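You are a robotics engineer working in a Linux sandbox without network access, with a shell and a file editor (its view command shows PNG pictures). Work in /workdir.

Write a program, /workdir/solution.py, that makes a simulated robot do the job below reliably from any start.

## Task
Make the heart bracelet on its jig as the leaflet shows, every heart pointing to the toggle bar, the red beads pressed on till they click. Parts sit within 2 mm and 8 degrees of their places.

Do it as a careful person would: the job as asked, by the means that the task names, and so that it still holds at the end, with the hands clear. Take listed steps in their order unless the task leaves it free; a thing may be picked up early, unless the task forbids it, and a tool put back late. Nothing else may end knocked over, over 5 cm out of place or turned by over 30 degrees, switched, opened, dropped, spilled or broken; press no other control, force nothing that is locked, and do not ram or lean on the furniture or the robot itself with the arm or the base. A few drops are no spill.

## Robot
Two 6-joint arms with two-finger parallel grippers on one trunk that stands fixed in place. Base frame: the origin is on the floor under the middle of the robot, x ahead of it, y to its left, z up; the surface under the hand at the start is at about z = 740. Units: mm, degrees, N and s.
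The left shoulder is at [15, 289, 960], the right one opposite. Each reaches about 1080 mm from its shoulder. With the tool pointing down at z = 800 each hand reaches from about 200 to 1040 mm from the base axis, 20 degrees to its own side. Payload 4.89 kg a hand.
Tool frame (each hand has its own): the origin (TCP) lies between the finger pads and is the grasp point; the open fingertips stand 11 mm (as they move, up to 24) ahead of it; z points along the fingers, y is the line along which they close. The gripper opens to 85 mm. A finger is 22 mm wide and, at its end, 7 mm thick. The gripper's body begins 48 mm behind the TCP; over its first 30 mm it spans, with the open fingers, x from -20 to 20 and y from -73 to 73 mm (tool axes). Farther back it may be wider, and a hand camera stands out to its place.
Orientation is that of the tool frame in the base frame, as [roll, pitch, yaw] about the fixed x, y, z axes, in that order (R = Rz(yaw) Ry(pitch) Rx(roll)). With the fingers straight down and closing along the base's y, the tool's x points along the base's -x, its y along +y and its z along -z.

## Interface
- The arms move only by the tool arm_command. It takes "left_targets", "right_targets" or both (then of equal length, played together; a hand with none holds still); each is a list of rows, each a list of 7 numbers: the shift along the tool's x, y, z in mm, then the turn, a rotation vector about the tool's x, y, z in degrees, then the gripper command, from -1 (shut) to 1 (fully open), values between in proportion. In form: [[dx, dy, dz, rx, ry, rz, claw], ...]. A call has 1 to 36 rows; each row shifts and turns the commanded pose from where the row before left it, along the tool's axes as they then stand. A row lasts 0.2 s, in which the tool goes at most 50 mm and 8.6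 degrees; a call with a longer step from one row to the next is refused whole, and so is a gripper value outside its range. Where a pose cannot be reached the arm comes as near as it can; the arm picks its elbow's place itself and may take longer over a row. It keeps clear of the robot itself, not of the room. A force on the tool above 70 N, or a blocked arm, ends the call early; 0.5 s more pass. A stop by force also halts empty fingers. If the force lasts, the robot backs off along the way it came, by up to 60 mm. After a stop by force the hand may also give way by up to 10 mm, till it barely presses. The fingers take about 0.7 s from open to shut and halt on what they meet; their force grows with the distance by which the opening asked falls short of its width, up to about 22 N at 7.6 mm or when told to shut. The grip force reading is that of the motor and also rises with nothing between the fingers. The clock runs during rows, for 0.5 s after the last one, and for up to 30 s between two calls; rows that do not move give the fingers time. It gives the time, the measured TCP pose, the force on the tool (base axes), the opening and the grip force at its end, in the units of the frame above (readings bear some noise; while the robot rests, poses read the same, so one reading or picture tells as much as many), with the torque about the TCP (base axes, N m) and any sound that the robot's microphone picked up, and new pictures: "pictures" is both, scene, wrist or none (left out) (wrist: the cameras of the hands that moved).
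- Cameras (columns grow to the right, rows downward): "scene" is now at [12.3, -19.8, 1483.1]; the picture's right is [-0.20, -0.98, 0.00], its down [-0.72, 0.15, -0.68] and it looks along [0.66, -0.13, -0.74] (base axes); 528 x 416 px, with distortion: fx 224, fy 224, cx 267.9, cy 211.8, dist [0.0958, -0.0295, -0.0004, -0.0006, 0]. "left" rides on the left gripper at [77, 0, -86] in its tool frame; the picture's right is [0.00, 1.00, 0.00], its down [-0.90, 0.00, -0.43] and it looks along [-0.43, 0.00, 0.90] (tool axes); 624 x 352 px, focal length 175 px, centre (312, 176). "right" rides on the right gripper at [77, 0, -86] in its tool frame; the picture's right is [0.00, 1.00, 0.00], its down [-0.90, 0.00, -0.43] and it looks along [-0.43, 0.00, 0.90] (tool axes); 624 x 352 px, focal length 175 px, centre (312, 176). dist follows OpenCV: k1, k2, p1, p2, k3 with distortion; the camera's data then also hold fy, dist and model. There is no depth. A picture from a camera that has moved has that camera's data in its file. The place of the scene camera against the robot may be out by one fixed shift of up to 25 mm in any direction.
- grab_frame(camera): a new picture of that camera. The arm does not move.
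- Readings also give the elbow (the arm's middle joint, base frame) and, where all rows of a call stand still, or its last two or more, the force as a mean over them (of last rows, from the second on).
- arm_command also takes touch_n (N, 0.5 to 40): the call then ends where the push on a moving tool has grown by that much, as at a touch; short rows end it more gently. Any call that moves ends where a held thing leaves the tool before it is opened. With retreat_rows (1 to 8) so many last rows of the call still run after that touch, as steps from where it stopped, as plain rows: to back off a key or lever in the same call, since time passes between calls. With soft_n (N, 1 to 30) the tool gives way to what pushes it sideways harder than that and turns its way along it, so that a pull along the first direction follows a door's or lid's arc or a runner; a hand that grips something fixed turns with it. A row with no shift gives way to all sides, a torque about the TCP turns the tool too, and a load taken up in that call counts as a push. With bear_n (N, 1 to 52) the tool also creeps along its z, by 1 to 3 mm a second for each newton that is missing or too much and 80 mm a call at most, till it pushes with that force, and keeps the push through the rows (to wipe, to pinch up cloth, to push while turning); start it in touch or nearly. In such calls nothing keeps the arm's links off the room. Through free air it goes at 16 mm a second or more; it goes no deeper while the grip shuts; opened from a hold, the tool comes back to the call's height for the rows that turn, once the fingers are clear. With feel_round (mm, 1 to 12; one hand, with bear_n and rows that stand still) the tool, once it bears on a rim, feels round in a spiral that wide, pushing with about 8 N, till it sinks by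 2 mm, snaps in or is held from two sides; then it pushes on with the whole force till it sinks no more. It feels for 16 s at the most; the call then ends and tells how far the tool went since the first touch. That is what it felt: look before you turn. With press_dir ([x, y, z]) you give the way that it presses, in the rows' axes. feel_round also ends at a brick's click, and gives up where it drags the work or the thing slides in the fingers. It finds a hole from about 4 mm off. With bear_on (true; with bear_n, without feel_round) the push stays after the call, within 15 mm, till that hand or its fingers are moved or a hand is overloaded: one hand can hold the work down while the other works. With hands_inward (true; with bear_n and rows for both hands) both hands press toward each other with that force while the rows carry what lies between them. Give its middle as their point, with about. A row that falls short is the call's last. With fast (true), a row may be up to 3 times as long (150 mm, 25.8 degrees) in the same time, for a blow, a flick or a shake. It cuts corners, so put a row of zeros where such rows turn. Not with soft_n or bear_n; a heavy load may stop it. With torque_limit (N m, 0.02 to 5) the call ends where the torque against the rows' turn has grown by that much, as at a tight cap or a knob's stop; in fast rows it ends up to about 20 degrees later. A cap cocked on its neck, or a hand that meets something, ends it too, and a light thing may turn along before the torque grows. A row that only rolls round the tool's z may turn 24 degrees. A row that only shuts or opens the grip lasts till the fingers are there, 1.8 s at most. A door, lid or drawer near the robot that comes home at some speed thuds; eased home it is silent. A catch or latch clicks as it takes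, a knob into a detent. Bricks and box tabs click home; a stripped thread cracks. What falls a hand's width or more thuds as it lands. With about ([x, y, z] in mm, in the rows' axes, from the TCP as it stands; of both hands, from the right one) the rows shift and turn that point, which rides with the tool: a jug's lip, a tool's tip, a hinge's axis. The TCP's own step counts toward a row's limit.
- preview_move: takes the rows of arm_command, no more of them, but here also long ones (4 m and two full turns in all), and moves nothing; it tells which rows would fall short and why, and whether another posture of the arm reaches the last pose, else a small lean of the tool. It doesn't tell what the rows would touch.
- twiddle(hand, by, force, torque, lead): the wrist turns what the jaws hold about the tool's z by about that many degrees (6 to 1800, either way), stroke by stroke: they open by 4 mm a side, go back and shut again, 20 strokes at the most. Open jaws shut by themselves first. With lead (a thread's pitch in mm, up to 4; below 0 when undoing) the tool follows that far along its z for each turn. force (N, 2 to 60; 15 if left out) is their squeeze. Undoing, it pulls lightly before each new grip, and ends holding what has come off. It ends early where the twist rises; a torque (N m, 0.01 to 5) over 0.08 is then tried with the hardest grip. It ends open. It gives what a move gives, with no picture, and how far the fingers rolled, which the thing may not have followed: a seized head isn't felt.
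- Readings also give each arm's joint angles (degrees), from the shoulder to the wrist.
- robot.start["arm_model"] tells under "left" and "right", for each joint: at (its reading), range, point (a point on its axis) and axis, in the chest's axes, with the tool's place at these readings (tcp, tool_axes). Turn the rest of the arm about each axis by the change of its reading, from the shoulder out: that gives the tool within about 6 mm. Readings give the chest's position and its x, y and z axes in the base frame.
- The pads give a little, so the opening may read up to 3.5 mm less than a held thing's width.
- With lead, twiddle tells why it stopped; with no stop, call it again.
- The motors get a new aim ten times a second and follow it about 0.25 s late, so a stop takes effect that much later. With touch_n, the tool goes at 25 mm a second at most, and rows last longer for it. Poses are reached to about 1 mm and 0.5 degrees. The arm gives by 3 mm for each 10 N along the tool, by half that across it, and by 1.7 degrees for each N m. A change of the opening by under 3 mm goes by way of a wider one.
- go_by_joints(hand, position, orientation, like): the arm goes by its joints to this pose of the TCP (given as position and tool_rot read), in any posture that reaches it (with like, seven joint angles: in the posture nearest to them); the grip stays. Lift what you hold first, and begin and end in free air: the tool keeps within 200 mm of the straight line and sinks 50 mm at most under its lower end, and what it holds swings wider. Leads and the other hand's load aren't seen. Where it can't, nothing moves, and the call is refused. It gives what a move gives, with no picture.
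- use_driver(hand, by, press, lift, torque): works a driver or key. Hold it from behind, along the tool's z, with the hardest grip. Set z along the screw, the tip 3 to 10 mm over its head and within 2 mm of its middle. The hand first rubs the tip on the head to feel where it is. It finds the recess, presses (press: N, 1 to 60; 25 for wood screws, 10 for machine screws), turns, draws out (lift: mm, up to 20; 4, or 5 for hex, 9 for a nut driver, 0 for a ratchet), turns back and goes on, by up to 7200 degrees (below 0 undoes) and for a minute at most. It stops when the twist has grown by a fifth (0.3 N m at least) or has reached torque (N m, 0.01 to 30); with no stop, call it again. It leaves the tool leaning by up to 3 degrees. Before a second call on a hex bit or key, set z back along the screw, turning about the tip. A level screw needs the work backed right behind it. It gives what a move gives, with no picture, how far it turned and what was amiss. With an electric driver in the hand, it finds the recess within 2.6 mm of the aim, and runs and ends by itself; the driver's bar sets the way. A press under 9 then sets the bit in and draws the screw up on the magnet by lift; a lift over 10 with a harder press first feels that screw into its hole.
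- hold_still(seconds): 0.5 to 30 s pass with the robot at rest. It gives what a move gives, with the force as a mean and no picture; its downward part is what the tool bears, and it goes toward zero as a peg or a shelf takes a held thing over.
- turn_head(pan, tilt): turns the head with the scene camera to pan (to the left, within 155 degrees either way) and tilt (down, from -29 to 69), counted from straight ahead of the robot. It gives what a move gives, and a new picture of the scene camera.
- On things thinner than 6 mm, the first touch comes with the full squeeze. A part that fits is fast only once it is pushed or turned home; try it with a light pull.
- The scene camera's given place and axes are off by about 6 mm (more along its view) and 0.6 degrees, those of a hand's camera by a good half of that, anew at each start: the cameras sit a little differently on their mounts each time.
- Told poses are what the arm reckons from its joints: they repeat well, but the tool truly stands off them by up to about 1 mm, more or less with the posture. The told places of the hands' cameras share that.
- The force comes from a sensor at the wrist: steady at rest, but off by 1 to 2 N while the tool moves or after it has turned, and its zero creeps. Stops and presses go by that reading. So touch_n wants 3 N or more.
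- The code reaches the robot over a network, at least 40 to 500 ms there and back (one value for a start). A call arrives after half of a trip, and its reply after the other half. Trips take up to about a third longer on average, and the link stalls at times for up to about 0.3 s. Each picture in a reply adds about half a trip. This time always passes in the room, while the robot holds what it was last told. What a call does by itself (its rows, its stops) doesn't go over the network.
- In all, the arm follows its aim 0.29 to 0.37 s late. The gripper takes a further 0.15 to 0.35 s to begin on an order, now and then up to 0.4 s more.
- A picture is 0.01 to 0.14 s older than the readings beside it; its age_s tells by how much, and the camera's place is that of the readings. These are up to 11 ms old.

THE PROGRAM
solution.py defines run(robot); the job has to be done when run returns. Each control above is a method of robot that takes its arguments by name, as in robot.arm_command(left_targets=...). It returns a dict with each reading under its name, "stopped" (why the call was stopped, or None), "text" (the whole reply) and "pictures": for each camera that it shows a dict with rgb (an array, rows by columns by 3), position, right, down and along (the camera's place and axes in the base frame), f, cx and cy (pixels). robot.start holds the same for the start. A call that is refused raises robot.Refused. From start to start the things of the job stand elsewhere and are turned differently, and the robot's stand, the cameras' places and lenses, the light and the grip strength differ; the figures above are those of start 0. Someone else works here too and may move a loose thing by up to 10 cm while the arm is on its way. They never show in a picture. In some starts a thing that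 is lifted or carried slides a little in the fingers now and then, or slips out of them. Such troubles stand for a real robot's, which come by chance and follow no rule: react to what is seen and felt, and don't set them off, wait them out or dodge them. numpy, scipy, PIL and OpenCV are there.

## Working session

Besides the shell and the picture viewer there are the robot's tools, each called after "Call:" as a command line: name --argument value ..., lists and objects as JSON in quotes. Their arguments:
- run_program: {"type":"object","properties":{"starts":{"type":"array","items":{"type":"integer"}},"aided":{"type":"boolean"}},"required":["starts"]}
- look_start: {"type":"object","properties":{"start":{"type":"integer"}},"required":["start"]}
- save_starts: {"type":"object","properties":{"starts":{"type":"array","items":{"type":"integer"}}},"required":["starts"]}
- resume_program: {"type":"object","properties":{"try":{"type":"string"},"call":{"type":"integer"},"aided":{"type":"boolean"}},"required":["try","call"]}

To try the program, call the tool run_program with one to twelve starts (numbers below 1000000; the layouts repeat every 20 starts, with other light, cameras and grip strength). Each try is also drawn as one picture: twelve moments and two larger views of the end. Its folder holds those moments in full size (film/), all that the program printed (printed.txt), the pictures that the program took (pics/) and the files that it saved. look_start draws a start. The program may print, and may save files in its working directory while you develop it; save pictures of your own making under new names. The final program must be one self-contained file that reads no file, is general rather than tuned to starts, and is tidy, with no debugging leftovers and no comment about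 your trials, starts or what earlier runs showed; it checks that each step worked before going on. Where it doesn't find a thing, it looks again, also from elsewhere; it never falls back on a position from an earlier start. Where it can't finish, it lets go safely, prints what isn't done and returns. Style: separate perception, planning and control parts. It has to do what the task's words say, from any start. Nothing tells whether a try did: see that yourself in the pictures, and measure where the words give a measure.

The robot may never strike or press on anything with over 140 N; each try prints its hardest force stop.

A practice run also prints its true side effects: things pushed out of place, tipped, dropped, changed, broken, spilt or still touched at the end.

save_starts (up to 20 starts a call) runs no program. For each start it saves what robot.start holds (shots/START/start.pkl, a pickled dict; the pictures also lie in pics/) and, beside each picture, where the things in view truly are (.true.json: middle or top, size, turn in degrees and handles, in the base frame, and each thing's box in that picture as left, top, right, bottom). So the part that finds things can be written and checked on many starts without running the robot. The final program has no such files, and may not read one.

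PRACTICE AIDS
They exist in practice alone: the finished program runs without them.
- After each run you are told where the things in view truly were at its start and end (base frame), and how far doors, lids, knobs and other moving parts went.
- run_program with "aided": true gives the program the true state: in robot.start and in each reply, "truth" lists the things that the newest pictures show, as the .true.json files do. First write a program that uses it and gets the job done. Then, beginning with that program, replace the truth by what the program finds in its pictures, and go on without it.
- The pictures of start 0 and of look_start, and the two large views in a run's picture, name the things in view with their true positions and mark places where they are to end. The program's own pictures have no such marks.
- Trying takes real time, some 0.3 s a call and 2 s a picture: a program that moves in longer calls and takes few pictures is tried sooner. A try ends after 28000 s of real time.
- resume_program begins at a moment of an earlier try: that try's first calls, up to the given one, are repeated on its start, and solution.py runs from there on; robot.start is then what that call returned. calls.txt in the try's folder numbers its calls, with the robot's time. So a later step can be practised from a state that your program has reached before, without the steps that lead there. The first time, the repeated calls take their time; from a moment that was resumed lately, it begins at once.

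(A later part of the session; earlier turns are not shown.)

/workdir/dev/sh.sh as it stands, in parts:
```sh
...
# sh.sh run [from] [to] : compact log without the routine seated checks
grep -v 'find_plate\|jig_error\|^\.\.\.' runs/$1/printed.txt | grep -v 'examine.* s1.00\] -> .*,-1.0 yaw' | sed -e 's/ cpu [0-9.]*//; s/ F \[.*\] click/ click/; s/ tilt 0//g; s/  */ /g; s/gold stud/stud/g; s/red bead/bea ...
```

Call:
run_program --starts '[0,23,30,21]' --aided true

```text
start 0: the program ran to its end; ended at 953 s after 514 calls; force stops 0; side effects: none; picture: runs/019_start0/film.png
truly, at the start (base frame, mm): gold heart link middle [815.0, 155.0, 762.0], turned -180.0 degrees; copper heart link middle [815.0, 95.0, 762.0], turned -180.0 degrees; silver heart link middle [815.0, 35.0, 762.0], turned -180.0 degrees; copper heart link middle [735.0, 125.0, 762.0], turned -180.0 degrees; gold heart link middle [735.0, 65.0, 762.0], turned -180.0 degrees; toggle bar middle [737.0, 5.0, 762.0], turned -180.0 degrees; toggle ring middle [735.0, 185.0, 762.0], turned 180.0 degrees; bracelet jig middle [790.0, -130.0, 765.0], turned -90.0 degrees; work board middle [800.0, -130.0, 750.0], turned -90.0 degrees
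truly, at the end (base frame, mm): link stud middle [790.0, -50.0, 783.0], turned -89.0 degrees; link stud middle [790.0, -82.0, 783.0], turned -89.0 degrees; link stud middle [790.0, -114.0, 783.0], turned -90.0 degrees; link stud middle [790.0, -146.0, 783.0], turned -89.0 degrees; gold heart link middle [790.0, -66.0, 780.0], turned -90.0 degrees; copper heart link middle [791.0, -162.0, 782.0], turned -90.0 degrees; silver heart link middle [791.0, -130.0, 780.0], turned -90.0 degrees; copper heart link middle [790.0, -98.0, 782.0], turned -90.0 degrees; gold heart link middle [790.0, -194.0, 780.0], turned -90.0 degrees; toggle bar middle [790.0, -217.0, 782.0], turned -90.0 degrees; toggle ring middle [790.0, -41.0, 782.0], turned 90.0 degrees; cap bead middle [790.0, -50.0, 788.0], turned -90.0 degrees; cap bead middle [790.0, -114.0, 788.0], turned -90.0 degrees
ov 7.9 floor False cpu 0.0
t=926 c=498 r v134   lower to 7.6 left 0.78 stop=False xy [  28.06 -304.21    8.37] F [-0.2, 0.4, 0.1] click True
t=934 c=502 r v135   held drift 0.42 d=[-0.16 -0.39] dyaw -1.3 s0.83 at [-99.3 -80.4  23.6] o=11.5 truth [-98.9 -80.3  24. ] yaw -90.0 tilt 0
t=944 c=510 r v136   held drift 0.39 d=[-0.02 -0.39] dyaw -9.1 s0.86 at [  0.1 -79.8  18.1] o=11.5 truth [  0.1 -48.4   9. ] yaw -90.0 tilt 0
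t=946 c=511 r v136   lower to 27.8 left 2.64 stop=False xy [  0.01 -79.94   9.02] F [-0.3, 0.3, 6.1] click True
The bracelet is done.
............................................................................................................................................................................................................................................................................................................................................................................................................................................................................................................................................................................................................................................................................................................................................................................................................................................................................................................................................................................................................................................................................................................................................................................................................................................................................................................................................................................................................................................................................................................................................................................................................................................................................................................................................................................................................................................................................................................................................................................
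t=953 c=514 r v136 END cpu 17 seated 19

start 23: the program ran to its end; ended at 1336 s after 669 calls; force stops 0; side effects: none; picture: runs/019_start23/film.png
truly, at the start (base frame, mm): gold heart link middle [715.0, 305.0, 762.0], turned -180.0 degrees; copper heart link middle [715.0, 245.0, 762.0], turned -180.0 degrees; silver heart link middle [715.0, 185.0, 762.0], turned -180.0 degrees; copper heart link middle [635.0, 275.0, 762.0], turned -180.0 degrees; gold heart link middle [635.0, 215.0, 762.0], turned -180.0 degrees; toggle bar middle [637.0, 155.0, 762.0], turned -180.0 degrees; toggle ring middle [635.0, 335.0, 762.0], turned 180.0 degrees; cap bead middle [715.0, -140.0, 766.0], turned -90.0 degrees; cap bead middle [715.0, -184.0, 766.0], turned -33.0 degrees; cap bead middle [715.0, -212.0, 766.0], turned -90.0 degrees; cap bead middle [715.0, -248.0, 766.0], turned -90.0 degrees; cap bead middle [715.0, -320.0, 766.0], turned -90.0 degrees; bracelet jig middle [690.0, 20.0, 765.0], turned -90.0 degrees; work board middle [700.0, 20.0, 750.0], turned -90.0 degrees
truly, at the end (base frame, mm): link stud middle [690.0, 100.0, 783.0], turned -90.0 degrees; link stud middle [690.0, 68.0, 783.0], turned -89.0 degrees; link stud middle [690.0, 37.0, 783.0], turned -79.0 degrees; link stud middle [690.0, 4.0, 783.0], turned -88.0 degrees; link stud middle [690.0, -28.0, 783.0], turned -89.0 degrees; link stud middle [690.0, -60.0, 783.0], turned -90.0 degrees; gold heart link middle [690.0, 84.0, 780.0], turned -90.0 degrees; copper heart link middle [690.0, 52.0, 782.0], turned -90.0 degrees; silver heart link middle [690.0, 20.0, 780.0], turned -90.0 degrees; copper heart link middle [690.0, -12.0, 782.0], turned -90.0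 degrees; gold heart link middle [690.0, -44.0, 780.0], turned -90.0 degrees; toggle bar middle [690.0, -67.0, 782.0], turned -90.0 degrees; toggle ring middle [690.0, 109.0, 782.0], turned 90.0 degrees; cap bead middle [690.0, 100.0, 788.0], turned -90.0 degrees; cap bead middle [690.0, 68.0, 788.0], turned -29.0 degrees; cap bead middle [690.0, 37.0, 788.0], turned -90.0 degrees
.4 ov 8.0 floor False cpu 0.0
t=1313 c=657 r v168   lower to -4.4 left 0.18 stop=False xy [-91.75 -90.06  -4.23] F [-0.2, -0.5, 0.4] click True
t=1319 c=661 r v169   held drift 0.91 d=[-0.05 -0.91] dyaw 8.4 s0.82 at [-97.8 -79.8  24.4] o=11.6 truth [-0.1 17.3  9. ] yaw -90.0 tilt 0
t=1325 c=665 r v170   held drift 0.22 d=[ 0.07 -0.21] dyaw -6.9 s0.84 at [ -0.1 -80.1  17.8] o=11.6 truth [-0.1 17.3  9. ] yaw -90.0 tilt 0
t=1328 c=666 r v170   lower to 27.3 left 1.80 stop=False xy [  0.05 -80.11   8.21] F [-0.5, 0.2, 5.0] click True
The bracelet is done.
..................................................................................................................................................................................................................................................................................................................................................................................................................................................................................................................................................................................................................................................................................................................................................................................................................................................................................................................................................................................................................................................................................................................................................................................................................................................................................................................................................................................................................................................................................................................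..........................................................................................................................................................................................................................................................................................................................................................................................................................................................
t=1336 c=669 r v170 END cpu 22 seated 19

start 30: the program ran to its end; ended at 958 s after 485 calls; force stops 0; side effects: none; picture: runs/019_start30/film.png
truly, at the start (base frame, mm): gold heart link middle [815.0, 355.0, 762.0], turned -180.0 degrees; copper heart link middle [815.0, 295.0, 762.0], turned -180.0 degrees; silver heart link middle [815.0, 235.0, 762.0], turned -180.0 degrees; copper heart link middle [735.0, 325.0, 762.0], turned -180.0 degrees; gold heart link middle [735.0, 265.0, 762.0], turned -180.0 degrees; toggle ring middle [735.0, 385.0, 762.0], turned 180.0 degrees; bracelet jig middle [790.0, 70.0, 765.0], turned -90.0 degrees; work board middle [800.0, 70.0, 750.0], turned -90.0 degrees
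truly, at the end (base frame, mm): link stud middle [790.0, 86.0, 783.0], turned -78.0 degrees; link stud middle [790.0, 54.0, 783.0], turned -90.0 degrees; link stud middle [790.0, 22.0, 783.0], turned -90.0 degrees; link stud middle [790.0, -10.0, 783.0], turned -86.0 degrees; gold heart link middle [790.0, 134.0, 780.0], turned -90.0 degrees; copper heart link middle [790.0, 102.0, 782.0], turned -90.0 degrees; silver heart link middle [790.0, 70.0, 780.0], turned -90.0 degrees; copper heart link middle [790.0, 38.0, 782.0], turned -90.0 degrees; gold heart link middle [790.0, 6.0, 780.0], turned -91.0 degrees; toggle bar middle [790.0, -17.0, 782.0], turned -90.0 degrees; cap bead middle [790.0, 150.0, 788.0], turned -90.0 degrees; cap bead middle [790.0, 118.0, 788.0], turned -90.0 degrees; cap bead middle [790.0, 86.0, 788.0], turned -90.0 degrees; cap bead middle [790.0, 54.0, 788.0], turned -90.0 degrees; cap bead middle [790.0, 22.0, 788.0], turned -90.0 degrees; cap bead middle [790.0, -10.0, 788.0], turned -90.0 degrees
v 8.0 floor False cpu 0.0
t=935 c=474 r v138   lower to 7.6 left 0.30 stop=False xy [  26.81 -340.4     7.9 ] F [-1.0, -0.1, 1.1] click True
t=944 c=478 r v139   held drift 0.57 d=[-0.33 -0.46] dyaw 2.5 s0.85 at [-97.5 -79.8  23.9] o=11.6 truth [-97.3 -79.7  23.9] yaw -90.0 tilt 0
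t=948 c=481 r v140   held drift 0.19 d=[ 0.17 -0.08] dyaw -1.9 s0.87 at [ -0.  -80.2  17.7] o=11.6 truth [ -0.3 -47.8   8.9] yaw -90.0 tilt 0
t=950 c=482 r v140   lower to 27.3 left 2.57 stop=False xy [ -0.1  -79.76   8.97] F [-0.6, -0.3, 4.5] click True
The bracelet is done.
............................................................................................................................................................................................................................................................................................................................................................................................................................................................................................................................................................................................................................................................................................................................................................................................................................................................................................................................................................................................................................................................................................................................................................................................................................................................................................................................................................................................................................................................................................................................................................................................................................................................................................................................................................................................................................................................................................................................................................................
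t=958 c=485 r v140 END cpu 17 seated 19

start 21: the program ran to its end; ended at 1010 s after 503 calls; force stops 0; side effects: none; picture: runs/019_start21/film.png
truly, at the start (base frame, mm): gold heart link middle [665.0, 355.0, 762.0], turned -180.0 degrees; copper heart link middle [665.0, 295.0, 762.0], turned -180.0 degrees; silver heart link middle [665.0, 235.0, 762.0], turned -180.0 degrees; copper heart link middle [585.0, 325.0, 762.0], turned -180.0 degrees; gold heart link middle [585.0, 265.0, 762.0], turned -180.0 degrees; toggle bar middle [587.0, 205.0, 762.0], turned -180.0 degrees; toggle ring middle [585.0, 385.0, 762.0], turned 180.0 degrees; cap bead middle [665.0, -90.0, 766.0], turned -90.0 degrees; cap bead middle [665.0, -126.0, 766.0], turned -90.0 degrees; cap bead middle [665.0, -162.0, 766.0], turned -90.0 degrees; cap bead middle [665.0, -198.0, 766.0], turned -90.0 degrees; cap bead middle [665.0, -234.0, 766.0], turned -90.0 degrees; cap bead middle [665.0, -270.0, 766.0], turned -90.0 degrees; bracelet jig middle [640.0, 70.0, 765.0], turned -90.0 degrees; work board middle [650.0, 70.0, 750.0], turned -90.0 degrees; leaflet middle [920.0, 70.0, 873.0], turned -90.0 degrees
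truly, at the end (base frame, mm): link stud middle [640.0, 54.0, 783.0], turned -90.0 degrees; link stud middle [640.0, 22.0, 783.0], turned -60.0 degrees; link stud middle [640.0, -10.0, 783.0], turned -90.0 degrees; gold heart link middle [640.0, 134.0, 780.0], turned -90.0 degrees; copper heart link middle [640.0, 102.0, 782.0], turned -90.0 degrees; silver heart link middle [640.0, 70.0, 780.0], turned -90.0 degrees; copper heart link middle [640.0, 38.0, 782.0], turned -90.0 degrees; gold heart link middle [640.0, 6.0, 780.0], turned -90.0 degrees; toggle bar middle [640.0, -17.0, 782.0], turned -90.0 degrees; cap bead middle [640.0, 150.0, 788.0], turned -90.0 degrees; cap bead middle [640.0, 118.0, 788.0], turned -66.0 degrees; cap bead middle [640.0, 86.0, 788.0], turned -90.0 degrees; cap bead middle [640.0, 54.0, 788.0], turned -90.0 degrees; cap bead middle [640.0, 22.0, 788.0], turned -90.0 degrees; cap bead middle [640.0, -10.0, 788.0], turned -90.0 degrees; teal t-shirt middle [487.0, -720.0, 762.0], its own corners (two of the hem, then the upper outer ends) [[436.0, -743.0, 743.0], [491.0, -714.0, 742.0], [519.0, -782.0, 741.0], [443.0, -605.0, 741.0]], the middle of its top edge [532.0, -685.0, 742.0], 22% lying open
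0 floor False cpu 0.0
t=971 c=482 r v133   lower to 7.6 left -0.44 stop=False xy [  27.73 -339.42    7.16] F [0.0, -0.2, -0.1] click True
t=980 c=486 r v134   held drift 0.48 d=[-0.41 -0.25] dyaw -5.2 s0.85 at [-97.3 -79.8  23.8] o=11.5 truth [-96.7 -79.9  23.8] yaw -90.0 tilt 0
t=999 c=499 r v135   held drift 0.17 d=[-0.09 -0.15] dyaw -2.6 s0.84 at [  0.4 -79.9  17.6] o=11.5 truth [  1.3 -79.7  16.8] yaw -90.0 tilt 0
t=1001 c=500 r v135   lower to 26.7 left 2.70 stop=False xy [  0.14 -79.75   9.09] F [-1.3, -0.3, 6.9] click True
The bracelet is done.
..................................................................................................................................................................................................................................................................................................................................................................................................................................................................................................................................................................................................................................................................................................................................................................................................................................................................................................................................................................................................................................................................................................................................................................................................................................................................................................................................................................................................................................................................................................................................................................................................................................................................................................................................................................................................................................................................................................................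..........................................................
t=1010 c=503 r v135 END cpu 17 seated 19
```

View /workdir/runs/019_start0/film.png

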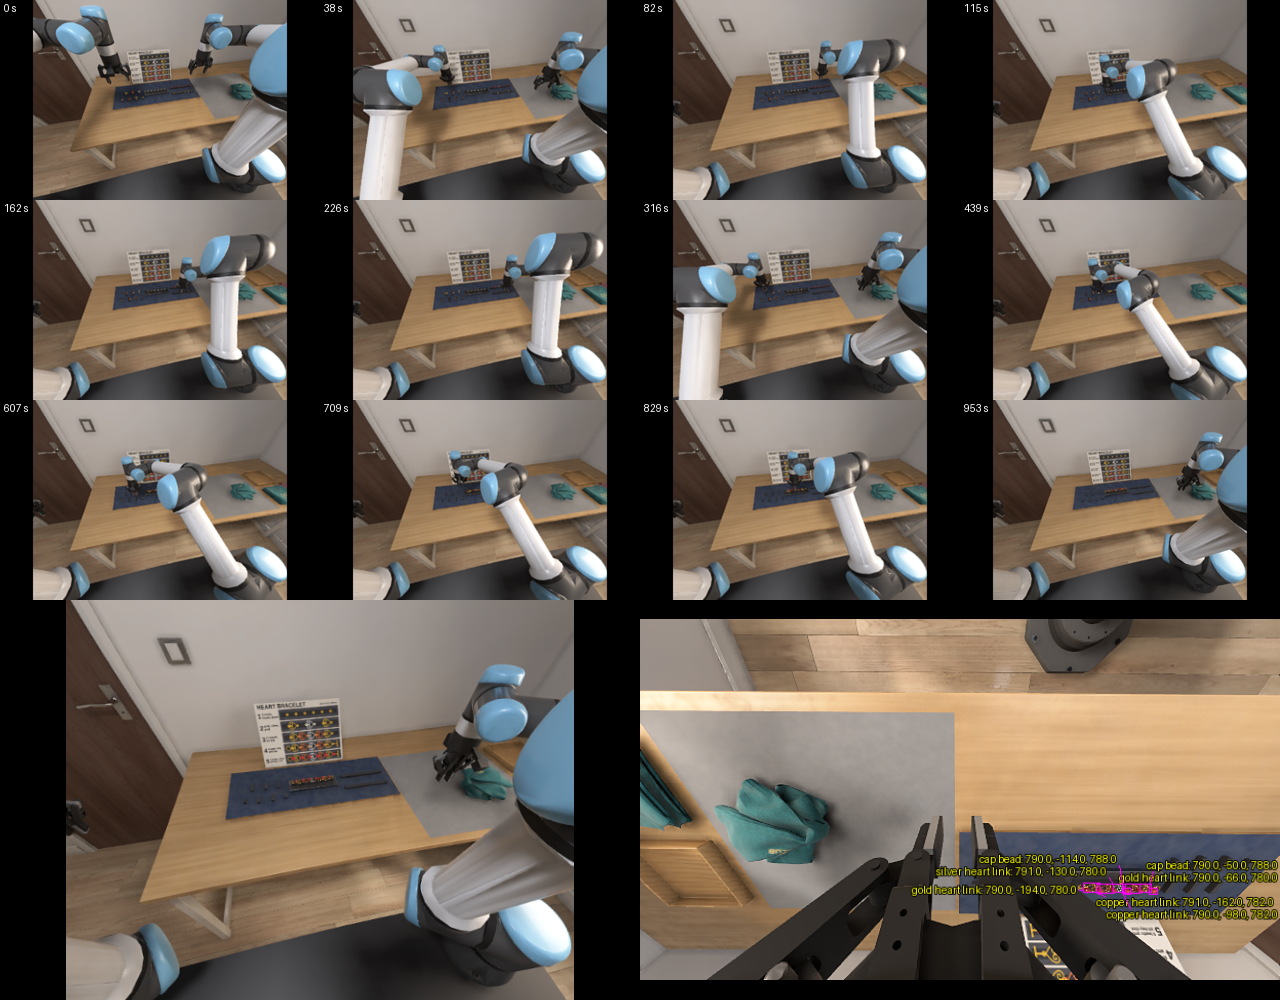

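```bash
cd /workdir; for s in 0 23 30 21; do echo "== $s"; grep -a 'Trying\|PUT DOWN\|PRESS\|plan_any\|heard\|Setting' runs/019_start$s/printed.txt | cut -c1-170; grep -a 'held drift' runs/019_start$s/printed.txt | awk '{print $7}' | tr '\n' ' '; echo; done
```

```text
== 0
Trying again: the jig has moved
t=440 c=229 r v69 PUT DOWN [gold heart 24.5,164.5,-16.9 yaw 179.8 tilt 0 s0.85]
t=545 c=277 l v81 PUT DOWN [copper heart -55.1,195.5,-16.9 yaw -0.2 tilt 0 s0.84]
t=614 c=312 r v91 PUT DOWN [copper heart -54.8,194.6,-16.9 yaw 0.3 tilt 0 s0.88]
0.16 0.37 0.15 0.39 0.33 0.50 0.26 0.21 0.33 0.17 0.07 0.37 0.33 0.19 0.23 0.57 0.24 0.29 0.22 0.46 0.25 0.33 1.87 0.71 0.22 0.21 1.67 0.15 0.13 0.24 0.48 0.90 0.72 0.70 0.21 0.26 0.55 0.12 0.23 0.24 0.45 0.13 0.46 0.29 0.44 0.08 0.42 0.39 
== 23
Trying again: the gold stud slipped out of the fingers
Trying again: the jig has moved
t=646 c=316 l v95 PUT DOWN [gold toggle ring 25.5,164.5,-16.9 yaw -0.1 tilt 0 s0.79]
t=684 c=333 l v100 PUT DOWN [gold toggle ring 25.1,164.9,-16.9 yaw -0.4 tilt 0 s0.86]
t=728 c=355 l v104 PUT DOWN [gold toggle ring 25.2,164.6,-16.9 yaw -0.5 tilt 0 s0.86]
Trying again: the jig has moved
t=771 c=377 l v108 PUT DOWN [gold toggle ring 25.4,164.5,-16.9 yaw -0.2 tilt 0 s0.87]
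t=809 c=394 l v113 PUT DOWN [gold toggle ring 25.7,165.0,-16.9 yaw -0.4 tilt 0 s0.86]
t=841 c=408 l v116 PUT DOWN [gold toggle ring 25.6,165.2,-16.9 yaw -0.5 tilt 0 s0.86]
t=878 c=426 l v119 PUT DOWN [gold toggle ring 25.1,165.4,-16.9 yaw -0.5 tilt 0 s0.87]
t=920 c=446 l v123 PUT DOWN [gold toggle ring 25.2,165.1,-16.9 yaw -0.6 tilt 0 s0.85]
Trying again: the jig has moved
t=962 c=468 l v127 PUT DOWN [gold toggle ring 25.9,164.3,-16.9 yaw -0.6 tilt 0 s0.87]
t=1303 c=652 r v166 PUT DOWN [red bead -94.6,-89.9,-25.0 yaw 5.2 tilt 0 s0.88]
0.40 0.54 0.28 0.26 0.52 0.23 0.26 0.24 0.47 0.61 0.50 0.85 0.28 0.36 0.14 0.69 0.44 0.34 0.28 0.31 0.22 0.33 0.25 0.31 0.35 0.24 0.17 0.39 3.27 0.46 1.84 0.20 4.20 1.35 3.63 0.32 1.43 0.44 0.00 0.29 0.72 0.45 0.11 0.25 0.56 0.11 0.51 0.14 0.77 0.10 0.98 0.29 0.98 0.20 1.08 0.91 0.22 
== 30
Trying again: the stud did not find its pocket
t=245 c=109 r v31 PUT DOWN [gold stud -94.2,0.5,-29.0 yaw -2.7 tilt 0 s0.90]
Trying again: the gold stud does not sit right
t=464 c=214 r v61 plan_any_grip right [  0.5  -80.45  28.29] [-2.  0.] w4.1 o13.1 bite 3.8 ov 11.0 floor False cpu 1.1
t=483 c=224 r v61 PUT DOWN [gold stud -95.2,-89.6,-29.0 yaw -2.1 tilt 0 s0.88]
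0.30 0.33 0.29 0.18 0.25 0.23 0.25 0.06 0.26 0.75 0.11 0.55 0.19 0.57 0.23 0.18 0.23 0.31 0.20 0.15 0.22 0.07 0.19 0.28 0.30 0.17 0.06 0.15 0.23 0.32 0.15 0.41 0.38 0.53 0.22 0.23 0.18 0.78 0.48 0.81 0.15 0.82 0.23 0.62 0.28 0.65 0.09 0.57 0.19 
== 21
Trying again: the gold stud slipped out of the fingers
Trying again: the jig has moved
t=515 c=246 l v74 PUT DOWN [gold heart 25.0,164.5,-16.9 yaw 0.1 tilt 0 s0.78]
0.09 0.09 0.25 0.54 0.31 0.25 0.24 0.29 0.75 0.64 0.19 0.13 0.13 0.22 0.25 0.07 0.31 0.12 0.44 0.16 0.29 0.29 0.44 0.26 0.14 0.46 0.26 0.33 0.53 0.14 0.32 0.70 0.36 0.03 0.62 0.15 0.31 0.09 0.44 0.14 0.36 0.07 0.30 0.11 0.48 0.17 
```

```bash
cd /workdir; show(){ grep -av '^\.\.\.' runs/$1/printed.txt | sed -e 's/ cpu [0-9.]*//; s/ tilt 0//g; s/  */ /g; s/gold stud/stud/g; s/red bead/bead/g' | awk -F'[= ]' -v a=$2 -v b=$3 '/^t=/{t=$2} t>=a&&t<=b' | cut -c1-190; echo; }; show 019_start30 195 290; show 019_start30 400 490; show 019_start23 615 780; show 019_start0 520 620
```

```text
t=196 c=89 r v29 examine [stud -55.5,-232.9,-17.0 yaw -3.8 s0.92] -> [stud -55.4,-232.3,-19.0 yaw -0.4 s0.90] truth [ -55.4 -231.7 -14.2] yaw -90.0
t=196 c=89 r v29 plan_direct right [ -49.41 -232.26 9.09] [-0. 0.] w4.0 o13.0 bite 3.8 ov 5.0 floor False
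t=202 c=93 r v29 lower to 9.1 left 0.03 stop=False xy [ -49.31 -232.54 9.13] F [0.1, -0.3, 0.0] click False
t=209 c=97 r v30 held drift 0.25 d=[-0.1 -0.23] dyaw -7.4 s0.91 at [-101.8 15.7 16.9] o=4.0 truth [-102.2 15.3 21.9] yaw -90.0 tilt 1
t=215 c=101 r v31 held drift 0.23 d=[-0.23 0.05] dyaw -2.1 s0.90 at [-0.1 15.9 5.5] o=4.0 truth [-0.2 16.2 10.9] yaw -90.0 tilt 1
t=217 c=102 r v31 lower to 23.2 left 3.88 stop=True xy [ 0.05 15.74 -1.13] F [-0.3, -0.2, 0.1] click False
t=234 c=103 r v31 feel False [-0.55 15.65 0.37] 
Trying again: the stud did not find its pocket
t=242 c=107 r v31 lower to -5.8 left 5.47 stop=True xy [-94.16 0.48 -28.53] F [0.8, -0.2, 0.5] click False
t=245 c=109 r v31 PUT DOWN [stud -94.2,0.5,-29.0 yaw -2.7 s0.90]
t=247 c=110 r v32 find_plate (array([-0.87, -0.38, 0. ]), np.float64(0.03))
t=248 c=111 r v33 jig_error (array([-0.09, 0.04, 0. ]), np.float64(0.09))
t=252 c=113 r v35 examine [stud -94.2,0.5,-29.0 yaw -2.7 s0.90] -> [stud -92.6,0.4,-29.0 yaw 3.2 s0.90] truth [-93.2 0.3 -24.1] yaw -79.0
t=252 c=113 r v35 plan_direct left [-86.6 0.37 -0.91] [-0. 0.] w4.0 o13.0 bite 3.8 ov 5.0 floor False
t=268 c=120 l v35 lower to -0.9 left 0.71 stop=False xy [-86.71 0.64 -0.2 ] F [0.0, -0.9, 0.0] click False
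t=274 c=124 l v36 held drift 0.25 d=[ 0.2 -0.16] dyaw 4.9 s0.92 at [-100.3 16.3 15.2] o=4.0 truth [-100.7 16.7 20.3] yaw -79.0 tilt 2
t=282 c=131 l v37 held drift 0.06 d=[-0.04 0.05] dyaw 6.3 s0.89 at [-0.4 16.2 5.3] o=4.0 truth [-0.7 15.8 10.3] yaw -79.0 tilt 1
t=284 c=132 l v37 lower to 23.8 left 3.38 stop=True xy [-0.05 15.94 -1.6 ] F [-0.2, 0.0, 1.0] click False

t=408 c=186 l v51 examine [stud 0.0,-48.0,-1.0 yaw 0.0 s1.00] -> [stud -0.6,-48.0,-1.0 yaw 2.9 s0.89] truth [ -0.7 -48.2 3.3] yaw -90.0
t=418 c=189 r v53 examine [stud -55.3,-339.5,-17.0 yaw -0.4 s0.92] -> [stud -55.4,-340.6,-19.0 yaw -5.7 s0.91] truth [ -55.5 -339.7 -14.2] yaw -90.0
t=418 c=189 r v53 plan_direct right [ -49.4 -340.56 9.09] [-0. 0.] w4.0 o13.0 bite 3.8 ov 5.0 floor False
t=423 c=192 r v53 lower to 9.1 left 0.60 stop=False xy [ -49.39 -340.74 9.7 ] F [-0.2, -0.2, 0.7] click False
t=431 c=196 r v54 held drift 0.19 d=[-0.19 0.01] dyaw 1.6 s0.90 at [-101.2 -80. 16.5] o=4.0 truth [-101.3 -79.7 21.9] yaw -90.0 tilt 1
t=441 c=204 r v55 held drift 0.57 d=[-0.41 0.39] dyaw 7.6 s0.90 at [ -0.1 -80. 5.9] o=4.0 truth [ -0.3 -79.8 10.9] yaw -90.0 tilt 1
t=443 c=205 r v55 lower to 23.7 left 3.77 stop=True xy [ -0.51 -79.53 -1.22] F [0.2, 0.1, 0.1] click False
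t=451 c=206 r v55 feel True [ 0.24 -80.39 -0.1 ] it sank and bears again, or is held from two sides; the commanded pose is now t
t=458 c=210 r v57 examine [stud 0.0,-80.0,-1.0 yaw 0.0 s1.00] -> [stud -1.9,-80.6,0.1 yaw -0.7 tilt 18 s0.88] truth [ -0.3 -79.8 4.9] yaw -89.0 tilt 19
Trying again: the stud does not sit right
t=460 c=211 r v58 find_plate (array([-1.03, -0.35, 0. ]), np.float64(-0.15))
t=461 c=212 r v59 jig_error (array([-0.18, -0.24, 0. ]), np.float64(-0.1))
t=464 c=214 r v61 examine [stud -1.9,-80.6,0.1 yaw -0.7 tilt 18 s0.88] -> [stud -2.0,-80.7,0.6 yaw -4.1 tilt 19 s0.88] truth [ -0.3 -79.8 4.9] yaw -89.0 tilt 19
t=464 c=214 r v61 plan_direct None
t=464 c=214 r v61 plan_any_grip right [ 0.5 -80.45 28.29] [-2. 0.] w4.1 o13.1 bite 3.8 ov 11.0 floor False
t=470 c=217 r v61 lower to 28.3 left 0.18 stop=False xy [ 0.61 -80.39 28.47] F [-0.2, 0.7, 0.2] click False
t=479 c=222 r v61 lower to -5.6 left 5.81 stop=True xy [-95.17 -89.56 -27.73] F [0.2, -0.7, 0.8] click False
t=483 c=224 r v61 PUT DOWN [stud -95.2,-89.6,-29.0 yaw -2.1 s0.88]
t=486 c=226 r v63 examine [stud -95.2,-89.6,-29.0 yaw -2.1 s0.88] -> [stud -95.2,-89.4,-29.0 yaw -5.1 s0.91] truth [-95.3 -88.7 -24.1] yaw -87.0
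t=486 c=226 r v63 plan_direct right [-89.18 -89.44 -0.91] [-0. 0.] w4.0 o13.0 bite 3.8 ov 5.0 floor False

t=616 c=300 l v93 lower to 3.2 left -0.64 stop=False xy [-58.69 314.52 2.55] F [0.5, -0.1, 0.4] click False
t=625 c=304 l v94 held drift 0.39 d=[-0.26 -0.37] dyaw 2.7 s0.84 at [-95.9 88.9 25.7] o=18.0 truth [-96.2 88.7 25.9] yaw 91.0 tilt 2
Trying again: the jig has moved
t=643 c=314 l v95 lower to -2.4 left 4.82 stop=True xy [ 25.55 164.52 -17.07] F [0.2, -0.4, 1.2] click False
t=646 c=316 l v95 PUT DOWN [gold toggle ring 25.5,164.5,-16.9 yaw -0.1 s0.79]
t=648 c=317 l v96 find_plate (array([-0.07, -0.04, 0. ]), np.float64(0.01))
t=650 c=318 l v97 jig_error (array([-0.34, 0.04, 0. ]), np.float64(-0.24))
t=655 c=320 l v99 examine [gold toggle ring 25.5,164.5,-16.9 yaw -0.1 s0.79] -> [gold toggle ring 24.7,165.0,-16.9 yaw -1.0 s0.86] truth [ 24.9 164.5 -17. ] yaw 179.0
t=655 c=320 l v99 plan_direct left [ 20.62 165.08 3.19] [-1. 0.] w18.0 o27.0 bite 3.8 ov 11.0 floor False
t=662 c=324 l v99 lower to 3.2 left 0.29 stop=False xy [ 20.63 165.47 3.48] F [0.0, -0.3, 0.8] click False
t=672 c=328 l v100 held drift 3.27 d=[ 0.58 -1.68] dyaw 15.4 s0.83 at [77.2 88.9 25.8] o=17.2 truth [77.8 87.4 26.9] yaw 103.0 tilt 3
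t=680 c=331 l v100 lower to -2.6 left 4.77 stop=True xy [ 25.12 164.94 -17.12] F [0.0, 0.1, 0.3] click False
t=684 c=333 l v100 PUT DOWN [gold toggle ring 25.1,164.9,-16.9 yaw -0.4 s0.86]
t=687 c=335 l v102 examine [gold toggle ring 25.1,164.9,-16.9 yaw -0.4 s0.86] -> [gold toggle ring 26.0,165.6,-16.9 yaw 14.0 s0.86] truth [ 25.9 165.5 -17. ] yaw -167.0
t=687 c=335 l v102 plan_direct left [ 20.67 164.32 3.54] [14. 15.] w18.0 o27.0 bite 3.8 ov 7.0 floor True
t=696 c=339 l v102 lower to 0.5 left -0.36 stop=False xy [ 20.93 163.97 0.18] F [-0.7, 0.2, -0.2] click False
t=706 c=343 l v103 held drift 0.46 d=[-0.41 -0.26] dyaw 0.2 s0.86 at [78. 88.7 30. ] o=18.0 truth [77.8 87.4 29.9] yaw 89.0 tilt 1
t=714 c=349 l v104 held drift 1.84 d=[ 0.02 -1.82] dyaw -2.0 s0.53 at [-0.1 89.1 14.1] o=18.0 truth [-0.2 88.5 13.9] yaw 89.0 tilt 2
t=724 c=353 l v104 lower to -4.8 left 4.99 stop=True xy [ 25.2 164.65 -16.9 ] F [-0.2, -0.8, 0.2] click False
t=728 c=355 l v104 PUT DOWN [gold toggle ring 25.2,164.6,-16.9 yaw -0.5 s0.86]
t=732 c=357 l v106 examine [gold toggle ring 25.2,164.6,-16.9 yaw -0.5 s0.86] -> [gold toggle ring 25.3,164.8,-16.9 yaw -1.3 s0.87] truth [ 24.9 164.5 -17. ] yaw 179.0
t=732 c=357 l v106 plan_direct left [ 21.17 164.93 3.19] [-1. 0.] w18.0 o27.0 bite 3.8 ov 11.0 floor False
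t=739 c=360 l v106 lower to 3.2 left 0.39 stop=False xy [ 21.53 165.27 3.58] F [-0.2, 0.0, -0.2] click False
t=748 c=364 l v107 held drift 0.20 d=[-0.36 -0.17] dyaw 1.5 s0.83 at [78.2 88.7 24.5] o=18.0 truth [77.8 87.4 24.9] yaw 90.0 tilt 1
Trying again: the jig has moved
t=767 c=375 l v108 lower to -1.3 left 4.86 stop=True xy [ 25.41 164.54 -16.99] F [1.0, 0.1, 1.0] click False
t=771 c=377 l v108 PUT DOWN [gold toggle ring 25.4,164.5,-16.9 yaw -0.2 s0.87]
t=773 c=378 l v109 find_plate (array([-0.31, 0.14, 0. ]), np.float64(0.12))
t=775 c=379 l v110 jig_error (array([-0.59, 0.11, 0. ]), np.float64(-0.22))
t=780 c=381 l v112 examine [gold toggle ring 25.4,164.5,-16.9 yaw -0.2 s0.87] -> [gold toggle ring 25.2,164.3,-16.9 yaw -1.6 s0.86] truth [ 24.9 164.5 -17. ] yaw 179.0
t=780 c=381 l v112 plan_direct left [ 21.07 164.45 3.19] [-2. 0.] w18.0 o27.0 bite 3.8 ov 11.0 floor False

t=525 c=268 l v80 lower to 2.6 left 0.48 stop=False xy [ 31.15 224.79 3.07] F [-0.3, -0.2, 0.1] click False
t=534 c=272 l v81 held drift 1.87 d=[0.22 0.49] dyaw 5.6 s0.74 at [-96.2 32.6 24.7] o=28.8 truth [-95.8 32.1 25.8] yaw -85.0 tilt 1
t=542 c=275 l v81 lower to -1.8 left 3.80 stop=True xy [-55.12 195.54 -18.02] F [0.1, -0.1, 0.0] click False
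t=545 c=277 l v81 PUT DOWN [copper heart -55.1,195.5,-16.9 yaw -0.2 s0.84]
t=548 c=279 l v83 examine [copper heart -54.9,254.7,-16.9 yaw 0.0 s0.88] -> [copper heart -54.7,254.8,-16.9 yaw 0.0 s0.85] truth [-54.6 255.1 -17. ] yaw -180.0
t=548 c=279 l v83 plan_direct left [-48.51 254.8 2.59] [0. 0.] w29.0 o38.0 bite 3.8 ov 11.0 floor False
t=556 c=284 l v83 lower to 2.6 left -0.40 stop=False xy [-48.52 254.77 2.19] F [-0.1, -0.4, 0.0] click False
t=564 c=288 l v84 held drift 0.71 d=[-0.53 0.14] dyaw -0.6 s0.74 at [-95.6 32.5 24.7] o=28.8 truth [-95.8 32.1 24.8] yaw -90.0 tilt 1
t=568 c=291 l v85 held drift 0.22 d=[-0.08 0.07] dyaw 0.5 s0.60 at [ 0.2 31.9 13.6] o=28.8 truth [ 0.2 32. 13.8] yaw -90.0 tilt 1
t=571 c=292 l v85 lower to 23.0 left 0.34 stop=False xy [ 0.18 31.92 4.03] F [-0.9, 0.2, 0.1] click False
t=572 c=293 l v86 held drift 0.21 d=[-0.07 0.17] dyaw 0.2 s0.63 at [ 0.2 31.9 4.1] o=28.8 truth [ 0.2 32. 3.8] yaw -90.0 tilt 1
t=586 c=298 r v88 examine [copper heart 0.0,32.0,3.3 yaw 90.0 s1.00] -> [copper heart 0.3,32.3,3.3 yaw 90.0 s0.74] truth [ 0.2 31.6 3.1] yaw -90.0
t=589 c=300 r v90 examine [copper heart -55.1,195.5,-16.9 yaw -0.2 s0.84] -> [copper heart -55.2,194.8,-16.9 yaw 5.1 s0.88] truth [-54.7 194.7 -16.8] yaw -175.0
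t=589 c=300 r v90 plan_direct right [-49.07 195.37 2.59] [5. 0.] w29.0 o38.0 bite 3.8 ov 11.0 floor False
t=594 c=303 r v90 lower to 2.6 left -0.43 stop=False xy [-48.99 195.74 2.16] F [0.0, -0.1, 0.3] click False
t=603 c=307 r v91 held drift 1.67 d=[-0.44 0.38] dyaw -4.2 s0.76 at [-95.2 -32. 25.7] o=28.8 truth [-94.9 -32.3 27. ] yaw -94.0
t=610 c=310 r v91 lower to -2.6 left 3.85 stop=True xy [-54.82 194.58 -17.99] F [-0.2, -0.3, 0.8] click False
t=614 c=312 r v91 PUT DOWN [copper heart -54.8,194.6,-16.9 yaw 0.3 s0.88]
t=617 c=314 r v93 examine [copper heart -54.8,194.6,-16.9 yaw 0.3 s0.88] -> [copper heart -55.0,194.9,-16.9 yaw -4.0 s0.87] truth [-54.7 194.7 -16.8] yaw 176.0
t=617 c=314 r v93 plan_direct right [-48.87 194.43 2.59] [-4. 0.] w29.0 o38.0 bite 3.8 ov 11.0 floor False
```

```bash
cd /workdir; show(){ grep -av '^\.\.\.' runs/$1/printed.txt | sed -e 's/ cpu [0-9.]*//; s/ tilt 0//g; s/  */ /g; s/gold stud/stud/g; s/red bead/bead/g' | awk -F'[= ]' -v a=$2 -v b=$3 '/^t=/{t=$2} t>=a&&t<=b' | cut -c1-190; echo; }; show 019_start23 785 1010 | grep -v 'find_plate\|jig_error\|plan_direct'; for s in 23 21; do grep -a -B4 -A5 'slipped' runs/019_start$s/printed.txt | cut -c1-200; done; grep -a -B3 'jig has' runs/019_start{0,21}/printed.txt | cut -c1-200; grep -a -B3 'PUT DOWN .red' runs/019_start23/printed.txt
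```

```text
t=788 c=385 l v112 lower to 3.2 left 0.49 stop=False xy [ 21.13 164.67 3.68] F [-0.6, -0.4, 0.6] click False
t=797 c=389 l v113 held drift 4.20 d=[ 0.99 -1.78] dyaw 19.5 s0.83 at [77.7 89.3 24.2] o=17.7 truth [78.8 87.4 24.9] yaw 107.0 tilt 2
t=805 c=392 l v113 lower to -1.2 left 4.37 stop=True xy [ 25.7 164.97 -17.51] F [0.1, -0.5, 0.0] click False
t=809 c=394 l v113 PUT DOWN [gold toggle ring 25.7,165.0,-16.9 yaw -0.4 s0.86]
t=812 c=396 l v115 examine [gold toggle ring 25.7,165.0,-16.9 yaw -0.4 s0.86] -> [gold toggle ring 26.3,166.4,-16.9 yaw 17.5 s0.86] truth [ 25.9 166.5 -17. ] yaw -163.0
t=819 c=399 l v115 lower to 1.3 left 0.08 stop=False xy [ 20.93 165.37 1.38] F [-0.2, 0.6, 0.3] click False
t=829 c=403 l v116 held drift 1.35 d=[-0.38 -1.31] dyaw 0.4 s0.87 at [77.5 88.6 27.9] o=18.0 truth [76.8 87.4 27.9] yaw 90.0
t=838 c=406 l v116 lower to -1.9 left 4.32 stop=True xy [ 25.55 165.24 -17.5 ] F [0.0, 0.6, 0.7] click False
t=841 c=408 l v116 PUT DOWN [gold toggle ring 25.6,165.2,-16.9 yaw -0.5 s0.86]
t=845 c=410 l v118 examine [gold toggle ring 25.6,165.2,-16.9 yaw -0.5 s0.86] -> [gold toggle ring 25.9,164.7,-16.9 yaw 0.2 s0.87] truth [ 25.9 164.5 -17. ] yaw -180.0
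t=857 c=417 l v118 lower to 3.2 left -0.21 stop=False xy [ 21.63 165.07 2.98] F [0.8, 0.1, -0.2] click False
t=866 c=421 l v119 held drift 3.63 d=[ 0.77 -1.21] dyaw 18.0 s0.83 at [77.3 88.7 24.9] o=17.2 truth [77.8 87.4 25.9] yaw 105.0 tilt 3
t=874 c=424 l v119 lower to -1.9 left 4.63 stop=True xy [ 25.14 165.37 -17.2 ] F [-0.2, -0.4, 0.1] click False
t=878 c=426 l v119 PUT DOWN [gold toggle ring 25.1,165.4,-16.9 yaw -0.5 s0.87]
t=882 c=428 l v121 examine [gold toggle ring 25.1,165.4,-16.9 yaw -0.5 s0.87] -> [gold toggle ring 25.8,166.0,-16.9 yaw 15.7 s0.85] truth [ 25.9 165.5 -17. ] yaw -165.0
t=888 c=431 l v121 lower to 0.8 left -0.61 stop=False xy [ 20.63 164.67 0.18] F [0.2, -0.2, 0.5] click False
t=899 c=435 l v122 held drift 0.32 d=[-0.31 0.19] dyaw 0.3 s0.84 at [77.5 88.7 29.4] o=18.0 truth [76.8 88.4 28.9] yaw 90.0 tilt 1
t=906 c=440 l v123 held drift 1.43 d=[ 0.02 -1.42] dyaw -1.6 s0.47 at [-0.1 89.2 14.3] o=18.0 truth [-0.2 88.5 13.9] yaw 89.0 tilt 1
t=916 c=444 l v123 lower to -4.3 left 4.87 stop=True xy [ 25.25 165.1 -17.01] F [-0.4, -0.6, 0.7] click False
t=920 c=446 l v123 PUT DOWN [gold toggle ring 25.2,165.1,-16.9 yaw -0.6 s0.85]
t=923 c=448 l v125 examine [gold toggle ring 25.2,165.1,-16.9 yaw -0.6 s0.85] -> [gold toggle ring 25.2,164.9,-16.9 yaw -0.6 s0.87] truth [ 24.9 164.5 -17. ] yaw 179.0
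t=934 c=454 l v125 lower to 3.2 left -0.71 stop=False xy [ 20.93 165.17 2.48] F [0.3, -0.5, -0.4] click False
t=943 c=458 l v126 held drift 0.44 d=[-0.57 0.26] dyaw 1.4 s0.85 at [77.4 88.4 25.9] o=18.0 truth [76.8 87.4 24.9] yaw 89.0
Trying again: the jig has moved
t=959 c=466 l v127 lower to -2.3 left 5.13 stop=True xy [ 25.89 164.29 -16.67] F [-0.1, -0.9, 0.9] click False
t=962 c=468 l v127 PUT DOWN [gold toggle ring 25.9,164.3,-16.9 yaw -0.6 s0.87]
t=971 c=472 l v131 examine [gold toggle ring 25.9,164.3,-16.9 yaw -0.6 s0.87] -> [gold toggle ring 25.7,164.4,-16.9 yaw -2.3 s0.87] truth [ 25.9 163.5 -17. ] yaw 178.0
t=977 c=475 l v131 lower to 3.2 left 0.19 stop=False xy [ 21.83 164.77 3.38] F [0.4, -1.0, 0.1] click False
t=986 c=479 l v132 held drift 0.00 d=[-0.35 -0. ] dyaw 2.2 s0.82 at [77.4 88.7 24.8] o=18.0 truth [76.8 87.4 24.9] yaw 90.0 tilt 1
t=992 c=483 l v133 held drift 0.29 d=[-0.15 -0.28] dyaw 0.4 s0.52 at [-0.1 89.2 14.4] o=18.0 truth [-0.2 88.5 13.9] yaw 89.0
t=994 c=484 l v133 lower to 24.1 left -0.24 stop=False xy [ 0.09 88.92 3.48] F [-0.4, 0.4, 0.6] click False
t=996 c=485 l v134 held drift 0.72 d=[ 0.02 -0.68] dyaw -1.7 s0.53 at [ 0.1 88.9 3.5] o=18.0 truth [-0.2 88.5 3.9] yaw 89.0
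t=1005 c=489 l v136 examine [gold toggle ring 0.0,89.0,3.3 yaw -90.0 s1.00] -> [gold toggle ring 0.4,88.6,3.3 yaw -92.1 s0.75] truth [-0.2 88.5 2.9] yaw 89.0
t=1009 c=491 l v138 examine [gold toggle bar -52.8,134.9,-16.9 yaw -0.0 s0.90] -> [gold toggle bar -53.1,134.7,-16.9 yaw -0.0 s0.87] truth [-53.1 134.6 -17. ] yaw -180.0

t=166 c=73 r v27 examine [gold stud 0.0,48.0,-1.0 yaw 0.0 tilt 0 s1.00] -> [gold stud -0.4,47.7,-1.0 yaw -5.0 tilt 0 s0.92] truth [-0.1 48.4  4.1] yaw -90.0 tilt 0 cpu 0.1
t=170 c=75 r v29 examine [gold stud -54.9,-231.9,-17.0 yaw -0.6 tilt 0 s0.93] -> [gold stud -55.1,-231.7,-19.0 yaw -1.1 tilt 0 s0.92] truth [ -54.8 -231.7  -14.1] yaw -90.0 tilt 0 cpu 0.0
t=170 c=75 r v29 plan_direct right [ -49.1  -231.66    9.09] [-0.  0.] w4.0 o13.0 bite 3.8 ov 5.0 floor False cpu 0.0
t=177 c=79 r v29   lower to 9.1 left 0.09 stop=False xy [ -48.86 -231.52    9.19] F [0.0, 0.0, 0.4] click False
Trying again: the gold stud slipped out of the fingers
t=187 c=84 r v30 find_plate (array([-0.44,  0.01,  0.  ]), np.float64(-0.11))
t=189 c=85 r v31 jig_error (array([-0.46,  0.07,  0.  ]), np.float64(0.09))
t=192 c=86 r v32 spot [-101. -158.] cpu 0.6 [gol stud -56,-266,-17 0.93] [gol stud -56,-302,-17 0.92] [gol stud -94,-230,-29 0.89]
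t=196 c=88 r v34 examine [gold stud -94.2,-230.1,-29.0 yaw 5.2 tilt 0 s0.89] -> [gold stud -94.7,-230.4,-29.0 yaw 5.5 tilt 0 s0.89] truth [ -94.8 -230.8  -24.1] yaw -80.0 tilt 0 cpu 0.0
t=196 c=88 r v34 plan_direct right [ -88.74 -230.36   -0.91] [-0.  0.] w4.0 o13.0 bite 3.8 ov 5.0 floor False cpu 0.0
t=91 c=36 r v15 spot [ -15. -235.] cpu 0.8 [red bead 24,-339,-13 0.93] [red bead 24,-160,-13 0.93] [red bead 25,-268,-13 0.92] [red bead 25,-196,-13 0.92] [red bead 25,-304,-13 0.92] [red bead 25,-232
t=96 c=38 r v17 examine [gold stud -55.0,-160.9,-17.0 yaw 4.9 tilt 0 s0.91] -> [gold stud -54.7,-160.2,-19.0 yaw 4.9 tilt 0 s0.87] truth [ -54.6 -159.8  -14.3] yaw -90.0 tilt 0 cpu 0.0
t=96 c=38 r v17 plan_direct right [ -48.71 -160.2     9.09] [-0.  0.] w4.0 o13.0 bite 3.8 ov 5.0 floor False cpu 0.0
t=102 c=41 r v17   lower to 9.1 left -0.23 stop=False xy [ -48.65 -160.29    8.86] F [0.0, 0.1, -0.3] click False
Trying again: the gold stud slipped out of the fingers
t=112 c=46 r v18 find_plate (array([-0.12, -0.3 ,  0.  ]), np.float64(-0.12))
t=114 c=47 r v19 jig_error (array([0.19, 0.13, 0.  ]), np.float64(-0.01))
t=116 c=48 r v20 spot [-101.  -78.] cpu 0.7 [gol stud -56,-195,-17 0.88] [gol stud -103,-161,-29 0.87]
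t=121 c=50 r v22 examine [gold stud -103.0,-160.7,-29.0 yaw 1.1 tilt 0 s0.87] -> [gold stud -102.5,-160.4,-29.0 yaw 5.3 tilt 0 s0.90] truth [-102.6 -159.9  -24.3] yaw -86.0 tilt 0 cpu 0.0
t=121 c=50 r v22 plan_direct right [ -96.5  -160.36   -0.91] [-0.  0.] w4.0 o13.0 bite 3.8 ov 5.0 floor False cpu 0.0
runs/019_start0/printed.txt-t=404 c=207 r v67 plan_direct right [-48.57 194.77   2.59] [-0.  0.] w29.0 o38.0 bite 3.8 ov 11.0 floor False cpu 0.0
runs/019_start0/printed.txt-t=409 c=210 r v67   lower to 2.6 left -0.43 stop=False xy [-48.39 194.74   2.16] F [0.0, 0.0, 0.2] click False
runs/019_start0/printed.txt-t=418 c=214 r v68   held drift 0.22 d=[-0.11 -0.13] dyaw 0.2 s0.80 at [-95.2 -63.9  25.6] o=28.8 truth [-94.9 -64.3  26. ] yaw -90.0 tilt 1
runs/019_start0/printed.txt:Trying again: the jig has moved
--
runs/019_start21/printed.txt-t=472 c=223 l v72 plan_direct left [-48.82 194.84   2.59] [0. 0.] w29.0 o38.0 bite 3.8 ov 11.0 floor False cpu 0.0
runs/019_start21/printed.txt-t=486 c=232 l v72   lower to 2.6 left -0.37 stop=False xy [-48.4  194.69   2.22] F [-0.5, -0.2, 0.4] click False
runs/019_start21/printed.txt-t=495 c=236 l v73   held drift 0.44 d=[ 0.06 -0.42] dyaw 0.2 s0.83 at [-96.3 -63.6  25.9] o=28.8 truth [-95.3 -63.8  26.2] yaw -91.0 tilt 0
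runs/019_start21/printed.txt:Trying again: the jig has moved
t=1282 c=642 r v165   lower to 7.6 left -0.28 stop=False xy [  27.88 -339.92    7.32] F [-0.4, -0.6, -0.2] click True
t=1291 c=646 r v166   held drift 1.08 d=[-0.52 -0.95] dyaw 8.7 s0.83 at [-97.3 -79.5  24.7] o=11.6 truth [-0.1 17.3  9. ] yaw -90.0 tilt 0
t=1299 c=650 r v166   lower to -9.7 left 5.04 stop=True xy [-94.59 -89.86 -24.94] F [0.2, 0.5, 0.1] click True
t=1303 c=652 r v166 PUT DOWN [red bead -94.6,-89.9,-25.0 yaw 5.2 tilt 0 s0.88]
```

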